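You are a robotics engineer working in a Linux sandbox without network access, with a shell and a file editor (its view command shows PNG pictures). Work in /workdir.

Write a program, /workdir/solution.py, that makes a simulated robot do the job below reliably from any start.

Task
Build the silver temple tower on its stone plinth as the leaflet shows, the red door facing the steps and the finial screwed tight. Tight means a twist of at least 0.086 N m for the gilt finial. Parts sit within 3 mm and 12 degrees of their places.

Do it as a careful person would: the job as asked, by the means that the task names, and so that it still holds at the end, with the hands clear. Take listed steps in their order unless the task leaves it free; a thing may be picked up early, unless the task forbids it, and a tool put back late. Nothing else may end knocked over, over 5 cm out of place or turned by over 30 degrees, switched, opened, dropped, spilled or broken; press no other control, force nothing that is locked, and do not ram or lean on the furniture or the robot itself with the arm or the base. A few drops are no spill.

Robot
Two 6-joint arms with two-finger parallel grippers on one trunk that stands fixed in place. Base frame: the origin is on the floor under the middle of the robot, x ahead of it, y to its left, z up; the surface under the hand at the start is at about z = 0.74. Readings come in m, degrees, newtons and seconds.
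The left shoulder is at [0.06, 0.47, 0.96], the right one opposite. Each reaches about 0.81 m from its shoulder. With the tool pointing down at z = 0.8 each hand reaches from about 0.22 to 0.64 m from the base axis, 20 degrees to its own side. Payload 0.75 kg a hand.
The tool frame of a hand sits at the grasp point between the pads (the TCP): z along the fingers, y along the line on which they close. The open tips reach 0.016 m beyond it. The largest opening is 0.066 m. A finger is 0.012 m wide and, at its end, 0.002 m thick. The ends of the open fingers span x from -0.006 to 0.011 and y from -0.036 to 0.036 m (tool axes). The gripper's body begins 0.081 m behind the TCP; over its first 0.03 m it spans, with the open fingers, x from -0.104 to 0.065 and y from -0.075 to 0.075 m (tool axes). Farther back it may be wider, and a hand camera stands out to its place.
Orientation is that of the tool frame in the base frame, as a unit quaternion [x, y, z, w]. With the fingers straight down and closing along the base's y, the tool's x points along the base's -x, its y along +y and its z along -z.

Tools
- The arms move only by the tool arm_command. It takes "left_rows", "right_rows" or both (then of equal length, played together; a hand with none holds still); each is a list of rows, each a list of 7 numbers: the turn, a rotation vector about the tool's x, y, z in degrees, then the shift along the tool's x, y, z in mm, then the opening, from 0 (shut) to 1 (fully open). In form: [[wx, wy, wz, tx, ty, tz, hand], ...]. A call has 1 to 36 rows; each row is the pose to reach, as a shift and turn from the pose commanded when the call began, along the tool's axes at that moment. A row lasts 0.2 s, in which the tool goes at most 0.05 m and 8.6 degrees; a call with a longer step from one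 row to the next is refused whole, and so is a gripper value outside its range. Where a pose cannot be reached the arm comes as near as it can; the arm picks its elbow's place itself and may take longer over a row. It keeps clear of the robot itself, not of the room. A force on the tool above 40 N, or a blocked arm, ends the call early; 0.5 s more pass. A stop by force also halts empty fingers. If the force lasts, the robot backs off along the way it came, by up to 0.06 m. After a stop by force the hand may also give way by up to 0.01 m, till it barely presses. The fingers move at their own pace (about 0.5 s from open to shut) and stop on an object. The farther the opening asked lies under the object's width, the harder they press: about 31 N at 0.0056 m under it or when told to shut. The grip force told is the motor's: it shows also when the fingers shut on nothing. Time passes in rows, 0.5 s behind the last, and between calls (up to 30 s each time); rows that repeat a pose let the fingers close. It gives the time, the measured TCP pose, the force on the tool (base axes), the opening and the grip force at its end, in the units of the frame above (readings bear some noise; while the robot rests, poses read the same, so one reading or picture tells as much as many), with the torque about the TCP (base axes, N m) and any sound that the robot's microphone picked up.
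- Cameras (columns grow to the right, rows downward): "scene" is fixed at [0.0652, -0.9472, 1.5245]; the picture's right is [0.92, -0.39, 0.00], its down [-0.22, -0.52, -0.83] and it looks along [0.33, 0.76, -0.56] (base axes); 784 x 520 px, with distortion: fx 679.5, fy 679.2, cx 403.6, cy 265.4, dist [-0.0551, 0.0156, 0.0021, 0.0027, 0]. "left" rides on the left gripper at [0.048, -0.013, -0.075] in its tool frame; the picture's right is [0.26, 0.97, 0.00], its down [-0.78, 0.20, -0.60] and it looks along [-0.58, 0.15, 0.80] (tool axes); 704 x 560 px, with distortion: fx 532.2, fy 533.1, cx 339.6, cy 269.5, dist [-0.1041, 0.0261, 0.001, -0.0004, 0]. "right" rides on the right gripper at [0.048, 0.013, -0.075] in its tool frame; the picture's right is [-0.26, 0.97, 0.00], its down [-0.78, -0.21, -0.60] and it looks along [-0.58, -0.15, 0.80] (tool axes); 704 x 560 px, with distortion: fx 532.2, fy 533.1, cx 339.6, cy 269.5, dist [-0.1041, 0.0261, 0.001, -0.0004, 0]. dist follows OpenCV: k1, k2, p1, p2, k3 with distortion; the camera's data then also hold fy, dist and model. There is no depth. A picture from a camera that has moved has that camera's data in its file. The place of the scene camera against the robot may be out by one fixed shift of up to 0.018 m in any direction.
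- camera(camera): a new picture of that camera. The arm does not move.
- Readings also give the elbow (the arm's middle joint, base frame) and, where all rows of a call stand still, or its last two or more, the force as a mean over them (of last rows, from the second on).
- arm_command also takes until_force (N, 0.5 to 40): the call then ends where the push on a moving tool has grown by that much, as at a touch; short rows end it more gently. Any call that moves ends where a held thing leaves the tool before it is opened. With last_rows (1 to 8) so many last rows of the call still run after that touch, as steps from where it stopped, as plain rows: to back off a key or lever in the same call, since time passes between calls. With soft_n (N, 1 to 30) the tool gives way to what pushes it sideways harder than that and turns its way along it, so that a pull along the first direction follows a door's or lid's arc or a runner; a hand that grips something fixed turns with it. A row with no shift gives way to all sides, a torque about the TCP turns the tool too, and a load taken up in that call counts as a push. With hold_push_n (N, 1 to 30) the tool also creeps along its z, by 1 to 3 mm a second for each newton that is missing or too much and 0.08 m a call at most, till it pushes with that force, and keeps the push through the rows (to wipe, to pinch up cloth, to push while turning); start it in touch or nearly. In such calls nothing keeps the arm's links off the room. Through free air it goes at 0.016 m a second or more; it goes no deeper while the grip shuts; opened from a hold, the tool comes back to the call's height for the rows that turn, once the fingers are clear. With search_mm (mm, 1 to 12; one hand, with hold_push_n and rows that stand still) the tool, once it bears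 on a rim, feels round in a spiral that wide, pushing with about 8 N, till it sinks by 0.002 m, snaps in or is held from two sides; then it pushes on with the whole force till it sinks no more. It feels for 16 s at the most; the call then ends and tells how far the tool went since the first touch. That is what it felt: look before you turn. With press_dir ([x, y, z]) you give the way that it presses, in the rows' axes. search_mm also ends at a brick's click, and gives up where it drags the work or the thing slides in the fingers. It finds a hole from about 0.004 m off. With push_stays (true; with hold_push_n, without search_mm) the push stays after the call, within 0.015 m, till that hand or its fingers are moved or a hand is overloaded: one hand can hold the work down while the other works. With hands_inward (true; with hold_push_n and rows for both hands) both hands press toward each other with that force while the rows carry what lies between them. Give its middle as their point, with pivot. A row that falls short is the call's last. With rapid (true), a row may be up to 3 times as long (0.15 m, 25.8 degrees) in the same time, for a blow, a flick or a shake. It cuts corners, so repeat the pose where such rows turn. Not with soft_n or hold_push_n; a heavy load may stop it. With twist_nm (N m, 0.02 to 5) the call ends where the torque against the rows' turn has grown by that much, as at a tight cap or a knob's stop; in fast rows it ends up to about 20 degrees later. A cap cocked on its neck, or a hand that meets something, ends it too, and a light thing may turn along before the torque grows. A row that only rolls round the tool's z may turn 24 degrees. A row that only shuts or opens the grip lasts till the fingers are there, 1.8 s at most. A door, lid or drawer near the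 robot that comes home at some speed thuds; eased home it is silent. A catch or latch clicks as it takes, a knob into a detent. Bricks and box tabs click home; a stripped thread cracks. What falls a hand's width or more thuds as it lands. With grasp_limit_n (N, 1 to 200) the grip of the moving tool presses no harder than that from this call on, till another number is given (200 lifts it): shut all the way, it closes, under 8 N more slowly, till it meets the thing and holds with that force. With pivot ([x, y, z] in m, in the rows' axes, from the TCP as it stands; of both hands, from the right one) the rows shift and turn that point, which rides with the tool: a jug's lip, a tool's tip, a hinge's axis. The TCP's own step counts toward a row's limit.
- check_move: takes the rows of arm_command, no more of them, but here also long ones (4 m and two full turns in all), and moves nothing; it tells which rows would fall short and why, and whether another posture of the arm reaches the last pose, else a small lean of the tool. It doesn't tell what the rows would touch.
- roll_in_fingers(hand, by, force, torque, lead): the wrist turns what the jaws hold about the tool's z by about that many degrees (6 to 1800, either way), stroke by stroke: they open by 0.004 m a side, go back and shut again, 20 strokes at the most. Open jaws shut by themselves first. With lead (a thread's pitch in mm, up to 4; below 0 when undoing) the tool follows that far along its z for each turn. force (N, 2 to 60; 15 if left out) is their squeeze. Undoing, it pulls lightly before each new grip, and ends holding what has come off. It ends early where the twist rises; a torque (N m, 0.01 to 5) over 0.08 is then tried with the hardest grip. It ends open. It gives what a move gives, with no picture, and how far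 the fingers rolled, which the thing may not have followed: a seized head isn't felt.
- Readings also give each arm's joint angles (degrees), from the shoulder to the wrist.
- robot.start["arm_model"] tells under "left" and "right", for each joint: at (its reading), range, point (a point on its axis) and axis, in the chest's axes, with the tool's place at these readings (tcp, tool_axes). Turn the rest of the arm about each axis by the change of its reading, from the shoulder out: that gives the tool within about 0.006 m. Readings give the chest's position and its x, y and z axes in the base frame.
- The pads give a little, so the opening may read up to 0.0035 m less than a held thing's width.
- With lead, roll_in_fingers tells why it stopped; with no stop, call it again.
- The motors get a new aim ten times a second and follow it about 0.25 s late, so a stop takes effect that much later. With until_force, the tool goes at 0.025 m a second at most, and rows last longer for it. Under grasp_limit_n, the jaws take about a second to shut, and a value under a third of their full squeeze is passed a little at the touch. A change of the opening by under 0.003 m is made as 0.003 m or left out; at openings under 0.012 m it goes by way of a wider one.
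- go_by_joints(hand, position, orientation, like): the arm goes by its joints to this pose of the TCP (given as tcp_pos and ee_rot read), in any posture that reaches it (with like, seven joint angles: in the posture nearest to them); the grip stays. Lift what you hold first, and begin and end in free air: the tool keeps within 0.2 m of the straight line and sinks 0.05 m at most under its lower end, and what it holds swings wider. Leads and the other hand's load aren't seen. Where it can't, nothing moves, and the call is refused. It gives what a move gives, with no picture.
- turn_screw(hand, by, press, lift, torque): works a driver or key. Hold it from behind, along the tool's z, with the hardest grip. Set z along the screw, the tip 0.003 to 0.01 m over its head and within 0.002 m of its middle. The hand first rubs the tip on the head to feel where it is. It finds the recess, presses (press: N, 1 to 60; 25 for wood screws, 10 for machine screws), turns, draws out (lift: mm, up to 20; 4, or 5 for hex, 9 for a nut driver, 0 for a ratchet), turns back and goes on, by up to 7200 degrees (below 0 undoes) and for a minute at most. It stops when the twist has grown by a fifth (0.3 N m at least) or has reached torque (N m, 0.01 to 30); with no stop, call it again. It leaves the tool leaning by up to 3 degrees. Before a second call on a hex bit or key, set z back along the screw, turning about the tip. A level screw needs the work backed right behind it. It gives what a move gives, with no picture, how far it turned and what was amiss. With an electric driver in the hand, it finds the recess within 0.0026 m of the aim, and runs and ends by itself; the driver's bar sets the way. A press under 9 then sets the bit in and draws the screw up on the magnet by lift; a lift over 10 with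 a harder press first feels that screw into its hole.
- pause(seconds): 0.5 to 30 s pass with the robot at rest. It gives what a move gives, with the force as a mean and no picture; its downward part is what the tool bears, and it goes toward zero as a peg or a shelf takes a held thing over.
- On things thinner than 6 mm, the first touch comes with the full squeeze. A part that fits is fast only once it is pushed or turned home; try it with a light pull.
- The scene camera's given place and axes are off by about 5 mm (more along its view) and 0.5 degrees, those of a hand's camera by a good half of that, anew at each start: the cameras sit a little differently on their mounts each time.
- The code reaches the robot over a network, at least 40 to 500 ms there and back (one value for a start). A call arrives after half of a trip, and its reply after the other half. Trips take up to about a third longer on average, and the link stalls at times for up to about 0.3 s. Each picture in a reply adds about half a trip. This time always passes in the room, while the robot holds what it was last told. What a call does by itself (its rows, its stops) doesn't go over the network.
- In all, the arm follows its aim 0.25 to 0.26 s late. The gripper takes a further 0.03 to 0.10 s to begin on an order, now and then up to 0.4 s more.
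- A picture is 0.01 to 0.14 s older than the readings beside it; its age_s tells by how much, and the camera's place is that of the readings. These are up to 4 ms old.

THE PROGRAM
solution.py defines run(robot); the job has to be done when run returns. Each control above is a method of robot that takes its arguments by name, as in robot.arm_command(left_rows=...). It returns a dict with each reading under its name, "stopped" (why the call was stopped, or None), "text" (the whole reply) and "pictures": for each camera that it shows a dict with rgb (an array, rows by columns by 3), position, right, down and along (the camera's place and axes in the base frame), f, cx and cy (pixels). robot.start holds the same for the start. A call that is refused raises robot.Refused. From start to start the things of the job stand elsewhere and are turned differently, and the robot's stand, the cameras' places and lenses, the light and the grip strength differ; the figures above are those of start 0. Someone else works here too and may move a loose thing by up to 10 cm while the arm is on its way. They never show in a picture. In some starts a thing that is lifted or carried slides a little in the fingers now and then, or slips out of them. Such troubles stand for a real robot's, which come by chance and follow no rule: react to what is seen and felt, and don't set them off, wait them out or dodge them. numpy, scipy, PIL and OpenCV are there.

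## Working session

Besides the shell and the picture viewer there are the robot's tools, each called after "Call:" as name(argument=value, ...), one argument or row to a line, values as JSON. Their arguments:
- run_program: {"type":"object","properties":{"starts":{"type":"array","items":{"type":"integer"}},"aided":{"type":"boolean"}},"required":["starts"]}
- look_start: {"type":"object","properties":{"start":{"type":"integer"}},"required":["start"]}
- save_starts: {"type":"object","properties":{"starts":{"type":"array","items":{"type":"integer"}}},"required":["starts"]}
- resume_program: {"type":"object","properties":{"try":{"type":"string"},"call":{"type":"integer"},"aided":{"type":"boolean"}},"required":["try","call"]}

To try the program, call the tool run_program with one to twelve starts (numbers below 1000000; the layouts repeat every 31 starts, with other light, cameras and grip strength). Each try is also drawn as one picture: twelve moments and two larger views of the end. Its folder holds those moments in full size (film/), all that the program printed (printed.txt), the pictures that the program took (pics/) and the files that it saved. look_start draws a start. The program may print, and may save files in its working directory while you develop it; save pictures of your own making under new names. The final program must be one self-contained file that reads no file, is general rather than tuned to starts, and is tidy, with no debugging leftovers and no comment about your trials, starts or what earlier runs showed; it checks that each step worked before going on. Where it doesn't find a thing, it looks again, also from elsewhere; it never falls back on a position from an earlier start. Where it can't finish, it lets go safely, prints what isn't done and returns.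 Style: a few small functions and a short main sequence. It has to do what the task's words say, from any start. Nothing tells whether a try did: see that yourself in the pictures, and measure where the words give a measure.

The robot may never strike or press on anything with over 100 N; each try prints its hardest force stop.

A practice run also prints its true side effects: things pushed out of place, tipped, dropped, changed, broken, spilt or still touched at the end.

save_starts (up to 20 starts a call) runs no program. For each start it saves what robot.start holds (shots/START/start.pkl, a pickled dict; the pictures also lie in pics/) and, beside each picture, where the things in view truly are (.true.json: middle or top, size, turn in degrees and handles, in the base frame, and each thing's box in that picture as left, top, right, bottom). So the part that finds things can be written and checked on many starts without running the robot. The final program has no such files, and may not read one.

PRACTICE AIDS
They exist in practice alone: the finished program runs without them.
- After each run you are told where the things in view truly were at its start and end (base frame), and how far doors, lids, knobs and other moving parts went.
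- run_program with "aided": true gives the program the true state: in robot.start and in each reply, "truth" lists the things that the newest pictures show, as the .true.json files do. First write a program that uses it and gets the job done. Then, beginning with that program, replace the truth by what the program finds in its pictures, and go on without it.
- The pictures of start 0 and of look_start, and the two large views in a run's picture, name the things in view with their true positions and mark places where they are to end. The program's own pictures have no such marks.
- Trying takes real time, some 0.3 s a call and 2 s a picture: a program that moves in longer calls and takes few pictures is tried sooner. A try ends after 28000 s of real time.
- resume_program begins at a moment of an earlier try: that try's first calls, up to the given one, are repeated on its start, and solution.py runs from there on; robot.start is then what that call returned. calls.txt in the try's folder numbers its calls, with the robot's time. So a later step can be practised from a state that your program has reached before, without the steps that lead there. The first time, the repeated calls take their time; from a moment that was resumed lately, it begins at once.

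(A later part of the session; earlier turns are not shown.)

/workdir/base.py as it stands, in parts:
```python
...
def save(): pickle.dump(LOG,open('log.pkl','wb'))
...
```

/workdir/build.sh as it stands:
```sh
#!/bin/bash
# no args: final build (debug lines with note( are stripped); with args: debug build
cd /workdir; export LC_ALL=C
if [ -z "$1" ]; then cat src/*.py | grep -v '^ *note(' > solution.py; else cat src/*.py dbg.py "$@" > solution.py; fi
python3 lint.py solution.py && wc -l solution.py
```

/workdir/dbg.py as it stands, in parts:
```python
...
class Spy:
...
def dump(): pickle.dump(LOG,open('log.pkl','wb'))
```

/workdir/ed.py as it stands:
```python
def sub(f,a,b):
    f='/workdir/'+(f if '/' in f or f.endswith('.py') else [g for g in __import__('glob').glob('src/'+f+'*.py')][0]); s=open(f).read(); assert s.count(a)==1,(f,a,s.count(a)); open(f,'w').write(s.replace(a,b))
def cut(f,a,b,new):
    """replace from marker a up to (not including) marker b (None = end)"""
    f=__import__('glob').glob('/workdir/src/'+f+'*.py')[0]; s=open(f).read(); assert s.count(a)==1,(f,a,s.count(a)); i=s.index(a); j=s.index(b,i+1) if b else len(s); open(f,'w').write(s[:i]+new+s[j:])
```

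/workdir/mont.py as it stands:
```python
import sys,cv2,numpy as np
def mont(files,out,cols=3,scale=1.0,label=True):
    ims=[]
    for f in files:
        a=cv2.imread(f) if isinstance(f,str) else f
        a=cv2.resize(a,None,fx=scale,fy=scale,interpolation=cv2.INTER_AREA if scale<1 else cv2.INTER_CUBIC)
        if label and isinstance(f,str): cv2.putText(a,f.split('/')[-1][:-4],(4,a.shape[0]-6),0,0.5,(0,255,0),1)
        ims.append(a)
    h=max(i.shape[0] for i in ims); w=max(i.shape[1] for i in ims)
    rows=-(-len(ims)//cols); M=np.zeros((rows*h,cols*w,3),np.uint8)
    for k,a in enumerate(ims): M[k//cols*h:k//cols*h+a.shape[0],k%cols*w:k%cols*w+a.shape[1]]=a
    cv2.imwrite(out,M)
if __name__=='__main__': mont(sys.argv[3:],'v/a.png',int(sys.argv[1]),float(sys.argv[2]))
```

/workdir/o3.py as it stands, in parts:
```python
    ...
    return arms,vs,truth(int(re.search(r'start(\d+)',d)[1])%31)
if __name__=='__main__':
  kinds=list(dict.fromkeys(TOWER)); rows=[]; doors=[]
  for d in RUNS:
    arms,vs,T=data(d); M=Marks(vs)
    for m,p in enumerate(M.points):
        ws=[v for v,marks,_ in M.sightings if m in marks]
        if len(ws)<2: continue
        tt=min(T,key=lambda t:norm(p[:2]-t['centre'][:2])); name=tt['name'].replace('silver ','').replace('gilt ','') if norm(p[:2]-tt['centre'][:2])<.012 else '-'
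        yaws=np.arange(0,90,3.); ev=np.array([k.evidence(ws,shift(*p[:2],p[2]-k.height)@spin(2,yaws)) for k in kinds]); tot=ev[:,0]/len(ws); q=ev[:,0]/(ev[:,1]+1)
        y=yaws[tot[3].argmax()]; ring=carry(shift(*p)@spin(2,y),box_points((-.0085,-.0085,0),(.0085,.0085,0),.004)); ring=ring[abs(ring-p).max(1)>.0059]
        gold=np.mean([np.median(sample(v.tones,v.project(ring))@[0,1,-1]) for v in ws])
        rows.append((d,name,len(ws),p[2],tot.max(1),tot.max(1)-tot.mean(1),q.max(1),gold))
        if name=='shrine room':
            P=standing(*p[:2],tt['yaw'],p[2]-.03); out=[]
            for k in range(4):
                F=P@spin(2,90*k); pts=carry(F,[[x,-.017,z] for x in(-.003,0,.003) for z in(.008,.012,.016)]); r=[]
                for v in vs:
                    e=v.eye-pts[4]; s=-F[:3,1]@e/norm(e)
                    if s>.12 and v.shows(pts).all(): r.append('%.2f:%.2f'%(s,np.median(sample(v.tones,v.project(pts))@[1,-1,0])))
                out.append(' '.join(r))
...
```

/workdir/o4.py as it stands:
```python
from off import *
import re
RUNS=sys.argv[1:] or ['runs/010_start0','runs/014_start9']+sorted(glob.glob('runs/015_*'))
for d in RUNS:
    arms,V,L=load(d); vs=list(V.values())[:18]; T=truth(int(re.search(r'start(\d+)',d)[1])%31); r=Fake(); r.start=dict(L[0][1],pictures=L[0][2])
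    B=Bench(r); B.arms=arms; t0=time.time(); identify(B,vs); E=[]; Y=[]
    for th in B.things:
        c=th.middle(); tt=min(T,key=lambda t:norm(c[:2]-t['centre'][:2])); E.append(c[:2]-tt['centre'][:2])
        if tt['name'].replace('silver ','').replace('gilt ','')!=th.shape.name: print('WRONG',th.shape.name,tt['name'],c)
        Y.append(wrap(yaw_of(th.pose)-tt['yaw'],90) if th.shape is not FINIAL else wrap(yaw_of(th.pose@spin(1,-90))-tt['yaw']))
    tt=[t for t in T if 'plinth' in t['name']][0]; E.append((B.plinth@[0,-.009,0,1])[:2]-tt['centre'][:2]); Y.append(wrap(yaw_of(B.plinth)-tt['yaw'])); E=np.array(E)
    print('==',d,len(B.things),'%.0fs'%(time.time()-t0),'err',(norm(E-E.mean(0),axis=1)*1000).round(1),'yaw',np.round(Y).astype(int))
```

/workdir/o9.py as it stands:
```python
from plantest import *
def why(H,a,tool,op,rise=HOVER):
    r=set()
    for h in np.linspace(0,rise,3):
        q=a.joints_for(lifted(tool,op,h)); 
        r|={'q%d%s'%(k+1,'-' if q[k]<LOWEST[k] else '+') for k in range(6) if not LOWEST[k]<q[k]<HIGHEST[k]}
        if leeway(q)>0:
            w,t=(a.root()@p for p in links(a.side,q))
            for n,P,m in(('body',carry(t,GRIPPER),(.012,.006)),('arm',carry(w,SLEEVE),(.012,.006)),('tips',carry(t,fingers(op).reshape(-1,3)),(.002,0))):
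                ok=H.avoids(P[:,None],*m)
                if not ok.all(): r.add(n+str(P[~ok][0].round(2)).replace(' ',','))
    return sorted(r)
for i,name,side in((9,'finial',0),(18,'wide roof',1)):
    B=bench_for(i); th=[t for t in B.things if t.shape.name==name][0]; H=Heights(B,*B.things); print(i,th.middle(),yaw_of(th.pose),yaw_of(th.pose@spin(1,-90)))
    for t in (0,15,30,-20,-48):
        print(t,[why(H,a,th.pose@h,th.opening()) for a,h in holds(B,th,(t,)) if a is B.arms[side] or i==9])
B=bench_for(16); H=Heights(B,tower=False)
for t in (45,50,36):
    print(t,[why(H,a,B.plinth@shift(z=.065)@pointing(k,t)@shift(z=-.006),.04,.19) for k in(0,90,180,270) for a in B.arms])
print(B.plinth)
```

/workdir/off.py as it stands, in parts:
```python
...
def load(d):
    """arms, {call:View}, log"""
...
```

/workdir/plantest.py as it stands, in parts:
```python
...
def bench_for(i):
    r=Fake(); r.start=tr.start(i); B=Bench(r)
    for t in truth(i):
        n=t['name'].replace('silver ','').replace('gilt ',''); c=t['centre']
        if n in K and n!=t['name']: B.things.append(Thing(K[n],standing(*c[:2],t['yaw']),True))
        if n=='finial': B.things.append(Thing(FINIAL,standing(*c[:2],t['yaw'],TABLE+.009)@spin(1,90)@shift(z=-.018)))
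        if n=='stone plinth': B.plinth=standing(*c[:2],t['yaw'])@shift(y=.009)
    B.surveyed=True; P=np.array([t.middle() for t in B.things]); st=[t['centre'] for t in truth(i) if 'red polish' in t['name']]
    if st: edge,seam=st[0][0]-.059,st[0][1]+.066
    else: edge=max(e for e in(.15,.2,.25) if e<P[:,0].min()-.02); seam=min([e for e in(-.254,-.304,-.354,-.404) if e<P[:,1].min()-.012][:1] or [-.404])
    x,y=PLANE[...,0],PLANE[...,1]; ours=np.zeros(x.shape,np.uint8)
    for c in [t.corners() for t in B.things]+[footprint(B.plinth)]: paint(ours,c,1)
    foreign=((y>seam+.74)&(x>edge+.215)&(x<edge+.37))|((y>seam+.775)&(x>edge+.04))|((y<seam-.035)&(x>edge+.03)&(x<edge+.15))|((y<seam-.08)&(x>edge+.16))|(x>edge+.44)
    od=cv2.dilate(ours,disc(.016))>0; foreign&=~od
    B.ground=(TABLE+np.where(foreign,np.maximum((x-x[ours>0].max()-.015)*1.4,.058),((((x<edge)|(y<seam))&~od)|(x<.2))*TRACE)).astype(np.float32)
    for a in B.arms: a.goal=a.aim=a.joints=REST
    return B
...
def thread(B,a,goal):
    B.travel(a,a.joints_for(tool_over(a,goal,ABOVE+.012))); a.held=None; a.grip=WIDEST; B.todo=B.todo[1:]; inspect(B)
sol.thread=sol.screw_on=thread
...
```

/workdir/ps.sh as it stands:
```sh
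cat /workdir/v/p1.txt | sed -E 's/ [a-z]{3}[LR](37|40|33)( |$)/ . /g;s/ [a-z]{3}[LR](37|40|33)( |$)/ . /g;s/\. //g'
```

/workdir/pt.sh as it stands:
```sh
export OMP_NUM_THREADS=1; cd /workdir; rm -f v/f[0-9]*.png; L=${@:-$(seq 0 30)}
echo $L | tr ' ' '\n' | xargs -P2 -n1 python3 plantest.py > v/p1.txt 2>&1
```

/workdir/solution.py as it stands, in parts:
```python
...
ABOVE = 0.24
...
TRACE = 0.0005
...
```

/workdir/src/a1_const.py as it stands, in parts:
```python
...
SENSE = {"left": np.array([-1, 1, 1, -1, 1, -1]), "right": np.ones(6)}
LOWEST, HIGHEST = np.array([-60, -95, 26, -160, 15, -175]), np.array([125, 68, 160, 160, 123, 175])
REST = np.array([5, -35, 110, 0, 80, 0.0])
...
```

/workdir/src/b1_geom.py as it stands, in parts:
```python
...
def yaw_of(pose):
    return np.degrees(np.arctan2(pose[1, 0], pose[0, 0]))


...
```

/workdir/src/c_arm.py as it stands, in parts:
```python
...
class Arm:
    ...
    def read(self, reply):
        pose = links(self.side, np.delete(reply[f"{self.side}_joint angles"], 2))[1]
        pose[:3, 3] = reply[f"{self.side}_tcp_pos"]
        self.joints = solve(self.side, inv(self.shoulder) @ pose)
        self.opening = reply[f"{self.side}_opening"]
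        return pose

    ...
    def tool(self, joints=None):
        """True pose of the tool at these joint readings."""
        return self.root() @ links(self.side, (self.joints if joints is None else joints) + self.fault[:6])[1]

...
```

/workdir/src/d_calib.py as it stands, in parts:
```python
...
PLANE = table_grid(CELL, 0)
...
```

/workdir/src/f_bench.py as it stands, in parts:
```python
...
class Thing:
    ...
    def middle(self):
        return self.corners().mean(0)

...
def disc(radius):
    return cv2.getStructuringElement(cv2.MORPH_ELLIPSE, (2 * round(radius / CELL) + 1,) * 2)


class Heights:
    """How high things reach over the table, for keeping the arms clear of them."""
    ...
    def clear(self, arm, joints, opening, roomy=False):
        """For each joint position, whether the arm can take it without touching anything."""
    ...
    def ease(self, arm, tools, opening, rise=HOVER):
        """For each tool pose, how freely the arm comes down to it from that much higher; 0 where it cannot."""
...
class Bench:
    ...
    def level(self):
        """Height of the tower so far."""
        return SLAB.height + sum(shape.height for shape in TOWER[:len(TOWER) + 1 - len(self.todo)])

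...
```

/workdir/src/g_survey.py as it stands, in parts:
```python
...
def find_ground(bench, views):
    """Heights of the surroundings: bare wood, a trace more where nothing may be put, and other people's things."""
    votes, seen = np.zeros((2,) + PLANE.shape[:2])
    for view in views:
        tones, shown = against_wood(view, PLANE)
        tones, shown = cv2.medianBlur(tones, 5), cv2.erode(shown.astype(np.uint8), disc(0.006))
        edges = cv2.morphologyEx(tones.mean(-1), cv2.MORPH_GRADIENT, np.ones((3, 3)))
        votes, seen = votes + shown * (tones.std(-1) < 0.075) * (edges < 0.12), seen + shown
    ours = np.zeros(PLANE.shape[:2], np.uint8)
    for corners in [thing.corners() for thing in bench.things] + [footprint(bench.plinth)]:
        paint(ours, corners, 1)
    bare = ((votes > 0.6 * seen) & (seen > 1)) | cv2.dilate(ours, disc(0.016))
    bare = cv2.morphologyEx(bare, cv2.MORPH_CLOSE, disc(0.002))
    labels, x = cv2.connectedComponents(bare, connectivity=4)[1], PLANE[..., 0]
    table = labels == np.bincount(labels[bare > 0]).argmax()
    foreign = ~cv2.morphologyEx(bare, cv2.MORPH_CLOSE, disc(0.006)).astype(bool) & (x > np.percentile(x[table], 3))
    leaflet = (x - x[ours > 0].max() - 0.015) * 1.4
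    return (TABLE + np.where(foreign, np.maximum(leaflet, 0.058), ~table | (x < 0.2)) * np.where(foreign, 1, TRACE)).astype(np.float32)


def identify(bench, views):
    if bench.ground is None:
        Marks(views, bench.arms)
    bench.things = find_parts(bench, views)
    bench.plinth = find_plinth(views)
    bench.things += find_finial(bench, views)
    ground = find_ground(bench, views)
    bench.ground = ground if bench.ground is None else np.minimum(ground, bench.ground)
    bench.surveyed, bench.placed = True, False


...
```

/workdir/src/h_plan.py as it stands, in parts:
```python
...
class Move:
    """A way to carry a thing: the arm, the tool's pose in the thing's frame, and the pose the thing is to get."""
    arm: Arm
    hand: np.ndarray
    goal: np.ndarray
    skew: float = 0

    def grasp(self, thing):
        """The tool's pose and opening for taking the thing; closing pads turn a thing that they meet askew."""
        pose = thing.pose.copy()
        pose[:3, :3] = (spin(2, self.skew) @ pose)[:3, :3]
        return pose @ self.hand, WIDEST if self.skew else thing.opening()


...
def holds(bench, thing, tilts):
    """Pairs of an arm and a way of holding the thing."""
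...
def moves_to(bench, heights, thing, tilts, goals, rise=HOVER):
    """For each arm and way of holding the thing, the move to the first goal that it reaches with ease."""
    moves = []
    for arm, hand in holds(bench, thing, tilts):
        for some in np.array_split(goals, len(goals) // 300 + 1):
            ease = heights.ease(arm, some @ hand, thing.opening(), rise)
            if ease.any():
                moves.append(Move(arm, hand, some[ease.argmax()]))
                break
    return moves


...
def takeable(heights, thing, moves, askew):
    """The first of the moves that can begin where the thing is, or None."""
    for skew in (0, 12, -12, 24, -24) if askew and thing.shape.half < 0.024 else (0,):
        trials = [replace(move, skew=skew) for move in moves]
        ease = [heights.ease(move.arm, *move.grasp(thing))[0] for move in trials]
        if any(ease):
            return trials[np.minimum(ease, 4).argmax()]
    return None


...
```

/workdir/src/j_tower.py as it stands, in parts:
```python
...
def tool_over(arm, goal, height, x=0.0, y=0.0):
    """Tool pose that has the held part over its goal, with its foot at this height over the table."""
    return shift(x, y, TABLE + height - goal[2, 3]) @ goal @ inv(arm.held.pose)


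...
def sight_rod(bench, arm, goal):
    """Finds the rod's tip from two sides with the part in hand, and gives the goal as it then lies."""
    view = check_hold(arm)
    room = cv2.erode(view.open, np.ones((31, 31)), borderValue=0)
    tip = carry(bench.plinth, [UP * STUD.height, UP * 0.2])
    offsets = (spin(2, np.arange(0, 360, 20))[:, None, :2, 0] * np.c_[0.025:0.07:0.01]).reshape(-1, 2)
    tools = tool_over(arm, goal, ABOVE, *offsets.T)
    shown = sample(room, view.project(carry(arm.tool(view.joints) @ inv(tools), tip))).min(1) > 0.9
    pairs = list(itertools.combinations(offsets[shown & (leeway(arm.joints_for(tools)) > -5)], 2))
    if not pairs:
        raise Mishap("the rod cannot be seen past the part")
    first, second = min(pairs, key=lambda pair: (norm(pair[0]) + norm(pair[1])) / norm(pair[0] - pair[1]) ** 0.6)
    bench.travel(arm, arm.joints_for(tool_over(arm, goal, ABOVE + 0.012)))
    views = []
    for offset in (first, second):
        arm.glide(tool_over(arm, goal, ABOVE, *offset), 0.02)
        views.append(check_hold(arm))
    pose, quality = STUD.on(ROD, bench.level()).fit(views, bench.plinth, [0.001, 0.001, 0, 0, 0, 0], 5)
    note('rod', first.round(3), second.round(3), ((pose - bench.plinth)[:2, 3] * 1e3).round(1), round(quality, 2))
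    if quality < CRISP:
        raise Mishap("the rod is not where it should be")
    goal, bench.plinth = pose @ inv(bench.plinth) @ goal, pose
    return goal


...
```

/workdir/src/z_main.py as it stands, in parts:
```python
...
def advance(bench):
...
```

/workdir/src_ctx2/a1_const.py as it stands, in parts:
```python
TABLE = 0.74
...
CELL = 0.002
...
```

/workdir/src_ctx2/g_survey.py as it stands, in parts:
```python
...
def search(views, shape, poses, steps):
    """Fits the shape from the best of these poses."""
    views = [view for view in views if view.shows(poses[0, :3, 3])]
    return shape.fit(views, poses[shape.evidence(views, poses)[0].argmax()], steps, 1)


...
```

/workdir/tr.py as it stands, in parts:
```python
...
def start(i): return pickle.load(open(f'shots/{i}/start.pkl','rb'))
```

```bash
cd /workdir; python3 - <<'E'
from ed import *
sub('a1','15, -175]), np.array([125, 68, 160, 160, 123, 175]','15, -173]), np.array([125, 67, 160, 160, 123, 173]')
s=open('o9.py').read(); s=s[:s.index('for i,name,side')]+'''
if __name__=='__main__':
  for i,xy,side,T in((22,(.66,.19),0,(30,40,46,-48)),(23,(.62,-.02),1,(40,46,-48)),(24,(.21,-.24),1,(0,15,30,-20))):
    B=bench_for(i); th=min(B.things,key=lambda t:norm(t.middle()[:2]-xy)); H=Heights(B,*B.things); print(i,th.middle(),yaw_of(th.pose),B.plinth[:2,3])
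    for t in T:
      for sk in (0,24,-24) if i<24 else (0,):
        R=[why(H,a,*Move(a,h,0,sk).grasp(th)) for a,h in holds(B,th,(t,)) if a is B.arms[side] or i==23]
        print(t,sk,[r for r in R if 'q2+' not in r][:4])
  for i in(9,16):
    B=bench_for(i); sol.note=lambda *a:0; W=Heights.way
    def way(H,a,s,e):
        try: return W(H,a,s,e)
        except Mishap: print(i,a.side,s.round(),e.round(),a.tool(s)[:3,3],a.tool(e)[:3,3],B.plinth[:2,3],B.level(),H.clear(a,np.array([s,e]),a.grip),H.clear(a,np.array([s,e]),a.grip,True)); raise
    Heights.way=way
    try:
        while B.todo: advance(B)
    except Mishap: pass
    Heights.way=W
'''; open('o9.py','w').write(s)
E
OMP_NUM_THREADS=1 python3 o9.py
```

```text
22 [0.662  0.189  0.7455] 55.0 [0.4279 0.0507]
30 0 [['tips[0.66,0.22,0.76]', 'tips[0.66,0.22,0.79]']]
30 24 [['tips[0.67,0.22,0.74]', 'tips[0.67,0.22,0.77]']]
30 -24 [['tips[0.69,0.21,0.74]', 'tips[0.69,0.21,0.77]']]
40 0 [['body[0.64,0.3,,0.8,]', 'tips[0.66,0.22,0.75]', 'tips[0.66,0.22,0.78]']]
40 24 [['tips[0.67,0.22,0.74]', 'tips[0.67,0.22,0.77]']]
40 -24 [['body[0.68,0.3,,0.8,]', 'tips[0.69,0.21,0.74]', 'tips[0.69,0.21,0.77]']]
46 0 [['q5-']]
46 24 [['q5-', 'tips[0.67,0.22,0.77]']]
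46 -24 [['body[0.68,0.31,0.8,]', 'tips[0.69,0.21,0.74]', 'tips[0.69,0.21,0.77]']]
-48 0 [['q5-']]
-48 24 [['q5-', 'tips[0.66,0.16,0.78]']]
-48 -24 [['body[0.63,0.28,0.8,]', 'body[0.64,0.27,0.8,]', 'tips[0.69,0.2,,0.75]', 'tips[0.69,0.2,,0.78]']]
23 [ 0.62   -0.019   0.7455] -12.0 [ 0.4011 -0.0489]
40 0 []
40 24 []
40 -24 []
46 0 []
46 24 []
46 -24 []
-48 0 []
-48 24 []
-48 -24 [['body[,0.63,-0.13,,0.8,]', 'tips[,0.65,-0.03,,0.75]', 'tips[,0.65,-0.03,,0.78]']]
24 [ 0.208  -0.237   0.7485] -112.0 [0.349  0.0357]
0 0 [['body[,0.17,-0.27,,0.83]', 'tips[,0.17,-0.21,,0.78]', 'tips[,0.18,-0.24,,0.81]'], ['tips[,0.18,-0.27,,0.78]'], ['tips[,0.17,-0.24,,0.78]', 'tips[,0.18,-0.24,,0.82]'], ['body[,0.16,-0.24,,0.83]', 'tips[,0.18,-0.27,,0.78]']]
15 0 [['body[,0.17,-0.16,,0.83]', 'tips[,0.17,-0.21,,0.78]', 'tips[,0.18,-0.23,,0.83]'], ['body[,0.18,-0.16,,0.83]', 'tips[,0.17,-0.26,,0.78]', 'tips[,0.18,-0.27,,0.83]'], ['q5-'], ['tips[,0.22,-0.29,,0.78]']]
30 0 [['body[,0.18,-0.13,,0.83]', 'tips[,0.18,-0.22,,0.78]'], ['body[,0.11,-0.16,,0.84]', 'body[,0.16,-0.14,,0.83]', 'tips[,0.18,-0.19,,0.79]', 'tips[,0.18,-0.26,,0.81]'], ['body[,0.11,-0.29,,0.83]', 'body[,0.15,-0.36,,0.84]', 'q5-', 'tips[,0.18,-0.23,,0.78]', 'tips[,0.18,-0.25,,0.8,]'], ['tips[,0.22,-0.29,,0.77]']]
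-20 0 [['q5-'], ['tips[,0.22,-0.29,,0.78]'], ['q6+'], ['body[,0.15,-0.23,,0.84]', 'body[,0.16,-0.3,,,0.84]', 'tips[,0.17,-0.26,,0.78]', 'tips[,0.18,-0.27,,0.82]']]
9 right [49. 38. 92. 31. 79. 39.] [ 64.  54.  22.   8.  65. 168.] [ 0.2367 -0.1147  0.8162] [0.3409 0.1663 1.0082] [0.3433 0.1753] 0.09999999999999999 [ True False] [ True False]
16 right [ 36.  29. 107.  67.  26.  83.] [  59.   52.   24.  -10.   65. -164.] [ 0.4226 -0.108   0.8222] [0.4455 0.103  1.0142] [0.4523 0.1095] 0.042 [ True False] [ True False]
```

```bash
cd /workdir; python3 - <<'E'
from ed import *
sub('a1','[125, 67, 160','[125, 68.5, 160')
sub('j_','tool_over(arm, goal, ABOVE + 0.012)','tool_over(arm, goal, ABOVE)')
sub('plantest.py','ABOVE+.012','ABOVE')
sub('h_','    skew: float = 0\n','    ease: float = 12\n    skew: float = 0\n')
sub('h_','moves.append(Move(arm, hand, some[ease.argmax()]))','moves.append(Move(arm, hand, some[ease.argmax()], ease.max()))')
sub('h_','''        ease = [heights.ease(move.arm, *move.grasp(thing))[0] for move in trials]
        if any(ease):
            return trials[np.minimum(ease, 4).argmax()]''','''        ease = [min(heights.ease(move.arm, *move.grasp(thing))[0], move.ease, 6) for move in trials]
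        if any(ease):
            return trials[np.argmax(ease)]''')
cut('g_','    foreign = ~cv2','def identify','''    foreign = ~cv2.morphologyEx(bare, cv2.MORPH_CLOSE, disc(0.006)).astype(bool) & (x > np.percentile(x[table], 3))
    for thing in bench.things:
        foreign &= norm(PLANE - thing.middle(), axis=-1) > 0.05
    leaflet = (x - x[ours > 0].max() - 0.015) * 1.4
    return np.float32(TABLE + np.where(foreign, np.maximum(leaflet, 0.058), TRACE * (~table | (x < 0.2))))


''')
sub('plantest.py','foreign&=~od','foreign&=~od\n    for t in B.things: foreign&=norm(PLANE-t.middle(),axis=-1)>.05')
sub('plantest.py','    for a in B.arms: a.goal','''    if os.path.exists('ground/%d.npy'%i): B.ground=np.load('ground/%d.npy'%i)
    for a in B.arms: a.goal''')
sub('o4.py',"    print('==',d","    os.makedirs('ground',exist_ok=True); sh=-E.mean(0)/CELL; np.save('ground/%d.npy'%(int(re.search(r'start(\\d+)',d)[1])%31),cv2.warpAffine(B.ground,np.float32([[1,0,sh[1]],[0,1,sh[0]]]),B.ground.shape[::-1],flags=cv2.INTER_NEAREST,borderMode=cv2.BORDER_REPLICATE))\n    print('==',d")
sub('o4.py',"RUNS=","sol.note=lambda *a:0\nRUNS=")
E
cat > tdbg.py <<'E'
def note(*a): print('%4d'%SPY[0].n,*a)
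SPY=[]
_run=run
def run(robot):
    robot=Spy(robot); SPY.append(robot)
    try: _run(robot)
    finally: dump()
E
./build.sh tdbg.py; OMP_NUM_THREADS=1 python3 o4.py | cut -c1-60;  bash pt.sh 9 16 22 23 24; bash ps.sh
```

```text
1210 solution.py
== runs/010_start0 13 21s err [0.5 0.7 0.6 0.5 0.7 0.3 0.4 0
== runs/014_start9 13 17s err [0.3 0.3 0.5 0.6 0.5 0.4 0.4 0
== runs/015_start47 13 19s err [0.5 0.2 1.4 0.9 0.4 1.2 0.7 
== runs/015_start51 13 20s err [2.8 1.3 2.6 1.7 0.7 0.9 1.1 
== runs/015_start55 13 18s err [0.8 0.4 0.4 0.5 0.3 0.4 0.1 
== runs/015_start58 13 20s err [2.3 1.6 0.6 2.9 1.2 2.4 0.9 
== runs/015_start73 13 18s err [1.  0.1 1.3 1.1 0.6 1.1 1.1 
== runs/015_start92 13 19s err [0.9 1.4 1.7 2.  1.9 2.5 1.7 
9 10s relays 3 medL15* finR0* finR42* finL0
   diag [0.57 0.23 0.75]  left:10 right:0
16 15s relays 7 [[-0.08  0.11] l 1] narL15* [[-0.08  0.11] l 0] terR15* shrR15* medR15* spaR20* narR15* spaR15* FAIL Mishap('no clear way for the left arm')
   diag [ 0.62 -0.02  0.75]  left:0 right:0
23 47s relays 0 FAIL Mishap('the spacer cannot be taken where it is')
   diag [0.66 0.19 0.75]  left:0 right:0
22 71s relays 2 [[-0.02  0.01] l 0] shrR15* spaL20* FAIL Mishap('the spacer cannot be taken where it is')
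24 49s relays 5 [[-0.04  0.01] l 1] medL15* shrL15* spaL20* narL30s12* finL42* finL0
```

Call:
run_program(
  starts=[0,28],
)

```text
start 0: the program crashed; ended at 509 s after 255 calls; force stops 0; side effects: none; picture: runs/016_start0/film.png
truly, at the start (base frame, m): stone plinth middle [0.417, 0.02, 0.851], turned 99.0 degrees; silver terrace middle [0.539, 0.017, 0.747], turned -13.0 degrees; silver shrine room middle [0.292, -0.177, 0.755], turned -87.0 degrees; widest silver roof middle [0.3, 0.16, 0.748], turned -104.0 degrees; gilt spacer middle [0.257, -0.011, 0.745], turned -95.0 degrees; wide silver roof middle [0.533, -0.24, 0.748], turned -129.0 degrees; gilt spacer middle [0.534, 0.178, 0.745], turned 150.0 degrees; medium silver roof middle [0.307, 0.303, 0.748], turned -74.0 degrees; gilt spacer middle [0.29, -0.106, 0.745], turned 72.0 degrees; narrow silver roof middle [0.604, -0.133, 0.748], turned 16.0 degrees; gilt spacer middle [0.479, -0.168, 0.745], turned 140.0 degrees; narrowest silver roof middle [0.355, -0.276, 0.748], turned 144.0 degrees; silver crown block middle [0.311, -0.044, 0.745], turned 19.0 degrees; gilt finial middle [0.467, -0.088, 0.749], turned 21.0 degrees; red polish stick middle [0.259, -0.42, 0.767], turned -100.0 degrees
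truly, at the end (base frame, m): stone plinth middle [0.392, 0.043, 0.851], turned 99.0 degrees; silver terrace middle [0.383, 0.042, 0.775], turned 8.0 degrees; silver shrine room middle [0.383, 0.042, 0.797], turned 99.0 degrees; widest silver roof middle [0.383, 0.042, 0.82], turned -81.0 degrees; gilt spacer middle [0.382, 0.041, 0.834], turned 10.0 degrees; wide silver roof middle [0.533, -0.24, 0.748], turned -129.0 degrees; medium silver roof middle [0.307, 0.303, 0.748], turned -74.0 degrees; gilt spacer middle [0.29, -0.106, 0.745], turned 72.0 degrees; narrow silver roof middle [0.604, -0.133, 0.748], turned 16.0 degrees; gilt spacer middle [0.479, -0.168, 0.745], turned 140.0 degrees; narrowest silver roof middle [0.355, -0.276, 0.748], turned 144.0 degrees; silver crown block middle [0.311, -0.044, 0.745], turned 19.0 degrees; gilt finial middle [0.467, -0.088, 0.749], turned 21.0 degrees; red polish stick middle [0.259, -0.42, 0.767], turned -100.0 degrees; blue polish stick middle [0.259, -0.484, 0.767], turned -93.0 degrees; white finishing mop middle [0.325, -0.475, 0.748], turned -90.0 degrees
  0.   0.  -0.4]
 186 sink 0.103 [-0.2 -0.  -0.1 -0.  -0.2  0.1]
 187 sink 0.071 [-0.8 -0.2  2.2 -0.   0.2 -0.3]
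 192 refit plinth [-1.   0.5  0.   0.   0.   0.1] 0.61
 192 refit widest roof [-0.  -0.4  0.   0.   0.  -0.1] 1.02
 192 MOVE spacer left tilt 15 0 [ 0.256 -0.009  0.746] -> [0.245 0.005 0.74 ]
 194 refit spacer [0.6 0.  0.  0.  0.  0.4] 1.59
 197 at grasp [-0.7 -0.3  0.4  0.2  0.1 -0. ]
 198 grip spacer 0.0189
 201 grip spacer 0.0189
 202 held [ 0.6  0.6 -1.3 -0.  -3.6 -0. ] 0.91
 207 MOVE spacer right tilt 37 0 [0.245 0.005 0.746] -> [0.381 0.043 0.829]
 212 refit spacer [-0.9  0.4  0.   0.   0.  -0.5] 1.73
 218 at grasp [ 0.4  0.9 -0.1 -0.1  0.  -0.1]
 219 grip spacer 0.0189
 220 grip spacer 0.0189
 221 held [-0.2  0.   0.2  0.   1.2  0. ] 1.4
 225 grip spacer 0.0189
 226 held [ 0.1  0.1  0.1 -0.  -0.6  0. ] 1.23
 227 grip spacer 0.0189
 228 held [ 0.2  0.  -0.1 -0.  -0.6 -0. ] 1.03
 228 rod [0.025 0.   ] [-0.035  0.   ] [ 0.5 -0.3] 1.0
 230 grip spacer 0.0189
 231 held [-0.1 -0.   0.3 -0.   0.4 -0. ] 1.12
 236 sink 0.214 [ 0.1 -0.2  0.6  0.2  0.5 -0.1]
 244 sink 0.2 [-0.5 -0.5  1.6 -0.1  0.4  0.3]
 245 sink 0.172 [-0.6 -0.4  3.1 -0.1  0.4  0.3]
 246 sink 0.144 [-0.5 -0.4  0.9  0.1  0.4  0.2]
 247 sink 0.116 [-0.4 -0.7  0.9  0.1  0.3 -0.1]
 248 sink 0.088 [-0.4 -0.6  1.8 -0.2  0.4  0. ]
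 255 refit plinth [ 0.3  1.6  0.   0.   0.  -0. ] 0.15
Traceback (most recent call last):
  File "solution.py", line 1209, in run
    try: _run(robot)
         ~~~~^^^^^^^
  File "solution.py", line 1187, in run
    advance(bench)
    ~~~~~~~^^^^^^^
  File "solution.py", line 1172, in advance
    next_part(bench)
    ~~~~~~~~~^^^^^^^
  File "solution.py", line 1163, in next_part
    carry_out(bench, thing, move)
    ~~~~~~~~~^^^^^^^^^^^^^^^^^^^^
  File "solution.py", line 1148, in carry_out
    thread(bench, move.arm, move.goal)
    ~~~~~~^^^^^^^^^^^^^^^^^^^^^^^^^^^^
  File "solution.py", line 1033, in thread
    inspect(bench)
    ~~~~~~~^^^^^^^
  File "solution.py", line 1041, in inspect
    bench.plinth = refit(SLAB, view, bench.plinth)
                   ~~~~~^^^^^^^^^^^^^^^^^^^^^^^^^^
  File "solution.py", line 783, in refit
    raise Mishap(f"the {shape.name} is not where it should be")
<run_path>.Mishap: the plinth is not where it should be

start 28: the program crashed; ended at 176 s after 82 calls; force stops 0; side effects: tw terrace is still touched; picture: runs/016_start28/film.png
truly, at the start (base frame, m): stone plinth middle [0.396, 0.065, 0.851], turned 171.0 degrees; silver terrace middle [0.513, -0.27, 0.747], turned -161.0 degrees; silver shrine room middle [0.256, 0.119, 0.755], turned -153.0 degrees; widest silver roof middle [0.54, 0.041, 0.748], turned 131.0 degrees; gilt spacer middle [0.341, -0.055, 0.745], turned 76.0 degrees; wide silver roof middle [0.475, -0.158, 0.748], turned 49.0 degrees; gilt spacer middle [0.535, 0.168, 0.745], turned 39.0 degrees; medium silver roof middle [0.401, -0.06, 0.748], turned 90.0 degrees; gilt spacer middle [0.477, -0.09, 0.745], turned 102.0 degrees; narrow silver roof middle [0.558, -0.177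, 0.748], turned -110.0 degrees; gilt spacer middle [0.304, 0.179, 0.745], turned -166.0 degrees; narrowest silver roof middle [0.266, -0.31, 0.748], turned -156.0 degrees; silver crown block middle [0.393, -0.211, 0.745], turned 80.0 degrees; gilt finial middle [0.3, -0.184, 0.749], turned 82.0 degrees; yellow calico mop middle [0.325, -0.405, 0.748], turned -90.0 degrees; red polish stick middle [0.259, -0.42, 0.767], turned -100.0 degrees
truly, at the end (base frame, m): stone plinth middle [0.396, 0.065, 0.851], turned 171.0 degrees; silver terrace middle [0.394, 0.056, 0.807], turned 171.0 degrees; silver shrine room middle [0.256, 0.119, 0.755], turned -153.0 degrees; widest silver roof middle [0.54, 0.041, 0.748], turned 131.0 degrees; gilt spacer middle [0.341, -0.055, 0.745], turned 76.0 degrees; wide silver roof middle [0.475, -0.158, 0.748], turned 49.0 degrees; gilt spacer middle [0.535, 0.168, 0.745], turned 39.0 degrees; medium silver roof middle [0.401, -0.06, 0.748], turned 90.0 degrees; gilt spacer middle [0.477, -0.09, 0.745], turned 102.0 degrees; narrow silver roof middle [0.558, -0.177, 0.748], turned -110.0 degrees; gilt spacer middle [0.304, 0.179, 0.745], turned -166.0 degrees; narrowest silver roof middle [0.266, -0.31, 0.748], turned -156.0 degrees; silver crown block middle [0.393, -0.211, 0.745], turned 80.0 degrees; gilt finial middle [0.3, -0.184, 0.749], turned 82.0 degrees; leaflet middle [0.739, -0.069, 0.873], turned -95.0 degrees; steel roller middle [0.46, 0.475, 0.765], turned -2.0 degrees
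  44 plinth [(array([0.0027, 0.0031]), array([0.396, 0.052]), np.float64(0.74)), (array([-0.0136,  0.0078]), array([0.16 , 0.348]), np.float64(-0.66)), (array([-0.0033, -0.0149]), array([ 0.132, -0.38 ]), np.float64(-0.57))]
  44 finial [(array([ 0.3003, -0.2023]), np.float64(2.35)), (array([ 0.3011, -0.1968]), np.float64(1.67)), (array([0.3618, 0.4428]), np.float64(1.43))]
  44 MOVE terrace right tilt 37 0 [ 0.516 -0.271  0.747] -> [0.399 0.055 0.768]
  48 refit terrace [ 0.5  0.2  0.   0.   0.  -0.2] 1.87
  54 at grasp [-1.1  0.3  1.4  0.1  0.   0.2]
  55 grip terrace 0.057
  56 grip terrace 0.057
  57 held [-1.1  1.2  3.  -0.   0.  -0. ] 1.24
  59 grip terrace 0.057
  60 held [ 0.  -0.   0.   0.1 -0.  -0. ] 1.42
  61 grip terrace 0.057
  62 held [-0.  -0.   0.1 -0.1 -0.   0. ] 1.44
  62 rod [0.023 0.039] [-0.052 -0.019] [-0.6  0. ] 0.98
  65 grip terrace 0.057
  66 held [-0.   0.   0.  -0.1  0.  -0. ] 1.41
  69 sink 0.214 [-1.5  0.2  0.2  0.3  0.1  0.3]
  77 sink 0.2 [-0.9  0.1  2.2  0.3  0.3 -0.1]
  78 sink 0.171 [-0.7  1.   1.3  0.4 -0.1  0.1]
  79 sink 0.142 [-0.6  1.1  3.8  0.4  0.1 -0. ]
  80 sink 0.113 [-0.2  1.1  2.8  0.3  0.1 -0.2]
  81 sink 0.085 [-0.4  1.4  3.3  0.2  0.  -0.3]
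  82 sink 0.056 [-0.6  1.5  5.2  0.3 -0.1  0.1]
Traceback (most recent call last):
  File "solution.py", line 1209, in run
    try: _run(robot)
         ~~~~^^^^^^^
  File "solution.py", line 1187, in run
    advance(bench)
    ~~~~~~~^^^^^^^
  File "solution.py", line 1172, in advance
    next_part(bench)
    ~~~~~~~~~^^^^^^^
  File "solution.py", line 1163, in next_part
    carry_out(bench, thing, move)
    ~~~~~~~~~^^^^^^^^^^^^^^^^^^^^
  File "solution.py", line 1148, in carry_out
    thread(bench, move.arm, move.goal)
    ~~~~~~^^^^^^^^^^^^^^^^^^^^^^^^^^^^
  File "solution.py", line 1030, in thread
    raise Mishap(f"the {arm.held.shape.name} sticks on the rod")
<run_path>.Mishap: the terrace sticks on the rod
```

```bash
cd /workdir; grep -v "grip\|plinth \[(" runs/016_start0/printed.txt | head -75 | cut -c1-110
```

```text
  44 finial [(array([ 0.4485, -0.0935]), np.float64(3.0)), (array([ 0.4542, -0.0913]), np.float64(1.97)), (arr
  44 slide [-0.02  0.02] right []
  48 refit plinth [ 0.7  0.5  0.   0.   0.  -0. ] 0.46
  56 slid [-1.7  0.5  0.5 -0.3 -0.3 -0.2]
  62 refit plinth [-1.3 -1.   0.   0.   0.   0.1] 0.69
  62 MOVE terrace right tilt 40 0 [0.538 0.018 0.747] -> [0.383 0.044 0.768]
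  64 refit terrace [ 0.1 -0.   0.   0.   0.  -0.1] 1.9
  70 at grasp [-1.3 -0.3  0.8  0.  -0.1 -0.2]
  73 held [ 2.  -0.1  2.2  0.  -0.4 -0. ] 1.63
  76 held [-0.1  0.1  0.1 -0.   0.6  0. ] 1.5
  78 held [ 0.  -0.1  0.  -0.  -0.  -0. ] 1.36
  78 rod [0.008 0.044] [-0.042 -0.035] [-1.2 -0.2] 0.8
  80 held [-0.   0.   0.1 -0.   0.1  0. ] 1.58
  84 sink 0.214 [ 0.1 -0.2  0.   0.2 -0.2 -0.1]
  92 sink 0.2 [ 0.4 -0.4  1.6  0.1 -0.3 -0.3]
  93 sink 0.171 [ 0.6 -0.3  1.1 -0.  -0.3 -0.4]
  94 sink 0.142 [ 0.6 -0.4  0.3  0.1 -0.1 -0.2]
  95 sink 0.113 [ 0.5 -0.4  0.6  0.1 -0.1 -0.4]
  96 sink 0.085 [ 0.6 -0.4  2.4 -0.  -0.3 -0.5]
  97 sink 0.056 [ 0.5 -0.2  1.4 -0.2 -0.2 -0.1]
  98 sink 0.027 [ 0.4 -1.1  2.3 -0.1  0.  -0.6]
 103 refit plinth [ 0.2 -1.3  0.   0.   0.  -0. ] 0.69
 103 refit terrace [ 0.   0.8  0.   0.   0.  -0.6] 1.31
 105 refit shrine room [-0.6 -0.1  0.   0.   0.   1.4] 0.91
 105 door 3 0.39 -87
 105 MOVE shrine room right tilt 37 0 [ 0.29  -0.175  0.755] -> [0.383 0.044 0.782]
 107 refit shrine room [ 0.4 -0.5  0.   0.   0.  -1. ] 1.78
 114 at grasp [0.3 0.7 0.2 0.  0.1 0. ]
 117 held [-2.4 -0.2  1.6  0.   3.5  0. ] 1.1
 121 held [-0.1  0.  -0.2 -0.  -0.  -0. ] 1.23
 123 held [ 0.   0.   0.2 -0.   0.  -0. ] 1.62
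 123 rod [0.004 0.025] [-0.023 -0.039] [-0.9 -0.1] 1.12
 128 held [-0.  -0.  -0.1  0.   0.  -0. ] 1.2
 135 sink 0.214 [-1.   0.  -1.8  0.3  0.2 -0.2]
 143 sink 0.2 [-0.9 -0.2 -2.8  0.1  0.4  0. ]
 144 sink 0.168 [-0.4 -0.1 -2.6  0.1  0.3 -0.1]
 145 sink 0.136 [-0.1 -0.1  0.4 -0.   0.  -0.2]
 146 sink 0.105 [-0.2 -0.4 -1.7 -0.1  0.2 -0.1]
 147 sink 0.073 [-0.1 -0.1 -1.6  0.1  0.2 -0.2]
 148 sink 0.041 [ 0.1 -0.4  2.7  0.1 -0.2 -0.2]
 153 refit plinth [-0.5 -1.   0.   0.   0.  -0. ] 0.67
 153 refit shrine room [ 0.4  1.4  0.   0.   0.  -1.9] 0.64
 153 MOVE widest roof left tilt 37 0 [0.299 0.162 0.748] -> [0.383 0.043 0.812]
 157 refit widest roof [0.6 0.2 0.  0.  0.  0. ] 1.23
 160 at grasp [ 0.2 -0.7  0.7  0.1  0.1  0.1]
 163 held [ 0.3  0.2  1.3 -0.   0.6 -0. ] 0.82
 166 held [-0.   0.   0.   0.   0.1 -0. ] 0.8
 168 held [-0.   0.  -0.1 -0.   0.1 -0. ] 0.8
 168 rod [-0.052  0.019] [ 0.028 -0.048] [-1.6  0.8] 0.86
 173 held [ 0.   0.   0.1 -0.  -0.1  0. ] 0.8
 181 sink 0.214 [ 0.2 -0.3  0.1 -0.  -0.1  0.2]
 183 sink 0.2 [ 0.2  0.3 -0.5  0.  -0.1 -0.2]
 184 sink 0.168 [ 0.3 -0.  -0.6 -0.  -0.1 -0.1]
 185 sink 0.135 [-0.1  0.4 -0.3  0.   0.  -0.4]
 186 sink 0.103 [-0.2 -0.  -0.1 -0.  -0.2  0.1]
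 187 sink 0.071 [-0.8 -0.2  2.2 -0.   0.2 -0.3]
 192 refit plinth [-1.   0.5  0.   0.   0.   0.1] 0.61
 192 refit widest roof [-0.  -0.4  0.   0.   0.  -0.1] 1.02
 192 MOVE spacer left tilt 15 0 [ 0.256 -0.009  0.746] -> [0.245 0.005 0.74 ]
 194 refit spacer [0.6 0.  0.  0.  0.  0.4] 1.59
 197 at grasp [-0.7 -0.3  0.4  0.2  0.1 -0. ]
 202 held [ 0.6  0.6 -1.3 -0.  -3.6 -0. ] 0.91
 207 MOVE spacer right tilt 37 0 [0.245 0.005 0.746] -> [0.381 0.043 0.829]
 212 refit spacer [-0.9  0.4  0.   0.   0.  -0.5] 1.73
 218 at grasp [ 0.4  0.9 -0.1 -0.1  0.  -0.1]
 221 held [-0.2  0.   0.2  0.   1.2  0. ] 1.4
 226 held [ 0.1  0.1  0.1 -0.  -0.6  0. ] 1.23
 228 held [ 0.2  0.  -0.1 -0.  -0.6 -0. ] 1.03
 228 rod [0.025 0.   ] [-0.035  0.   ] [ 0.5 -0.3] 1.0
 231 held [-0.1 -0.   0.3 -0.   0.4 -0. ] 1.12
 236 sink 0.214 [ 0.1 -0.2  0.6  0.2  0.5 -0.1]
 244 sink 0.2 [-0.5 -0.5  1.6 -0.1  0.4  0.3]
 245 sink 0.172 [-0.6 -0.4  3.1 -0.1  0.4  0.3]
 246 sink 0.144 [-0.5 -0.4  0.9  0.1  0.4  0.2]
 247 sink 0.116 [-0.4 -0.7  0.9  0.1  0.3 -0.1]
```

```bash
cd /workdir; python3 - <<'E'
import pickle,numpy as np,glob
np.set_printoptions(precision=1,suppress=True)
for d in('runs/016_start0','runs/016_start28'):
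    L=pickle.load(open(d+'/log.pkl','rb')); prev=None
    for l in L[1:]:
        if l[0]!='arm_command': continue
        s='left' if 'left_rows' in l[2] else 'right'; r=np.array(l[2][s+'_rows'])
        if prev and r[-1,6]==0 and prev[s+'_opening']-l[3][s+'_opening']>.004: print(l[1],(np.array(l[3][s+'_tcp_pos'])-prev[s+'_tcp_pos'])*1e3,end=' | ')
        prev=l[3]
E
python3 mont.py 3 0.7 $(ls runs/016_start0/pics/*_{left,right}.png | sort -t/ -k4 | sed -n '22p;28p;43p') $(ls runs/016_start0/pics/*_{left,right}.png | sort -t/ -k4 | tail -3); ls runs/016_start0/pics/*png | tail -3
```

```text
55 [ 0.5 -0.1 -0.1] | 71 [0.1 0.4 0.1] | 115 [ 0.6 -0.5  0.1] | 161 [0.7 0.  0.1] | 198 [ 0.  -0.3 -0.1] | 219 [0.1 0.8 0. ] | 55 [-0.2 -0.1  0.1] | runs/016_start0/pics/265_right.png
runs/016_start0/pics/268_right.png
runs/016_start0/pics/294_left.png
```

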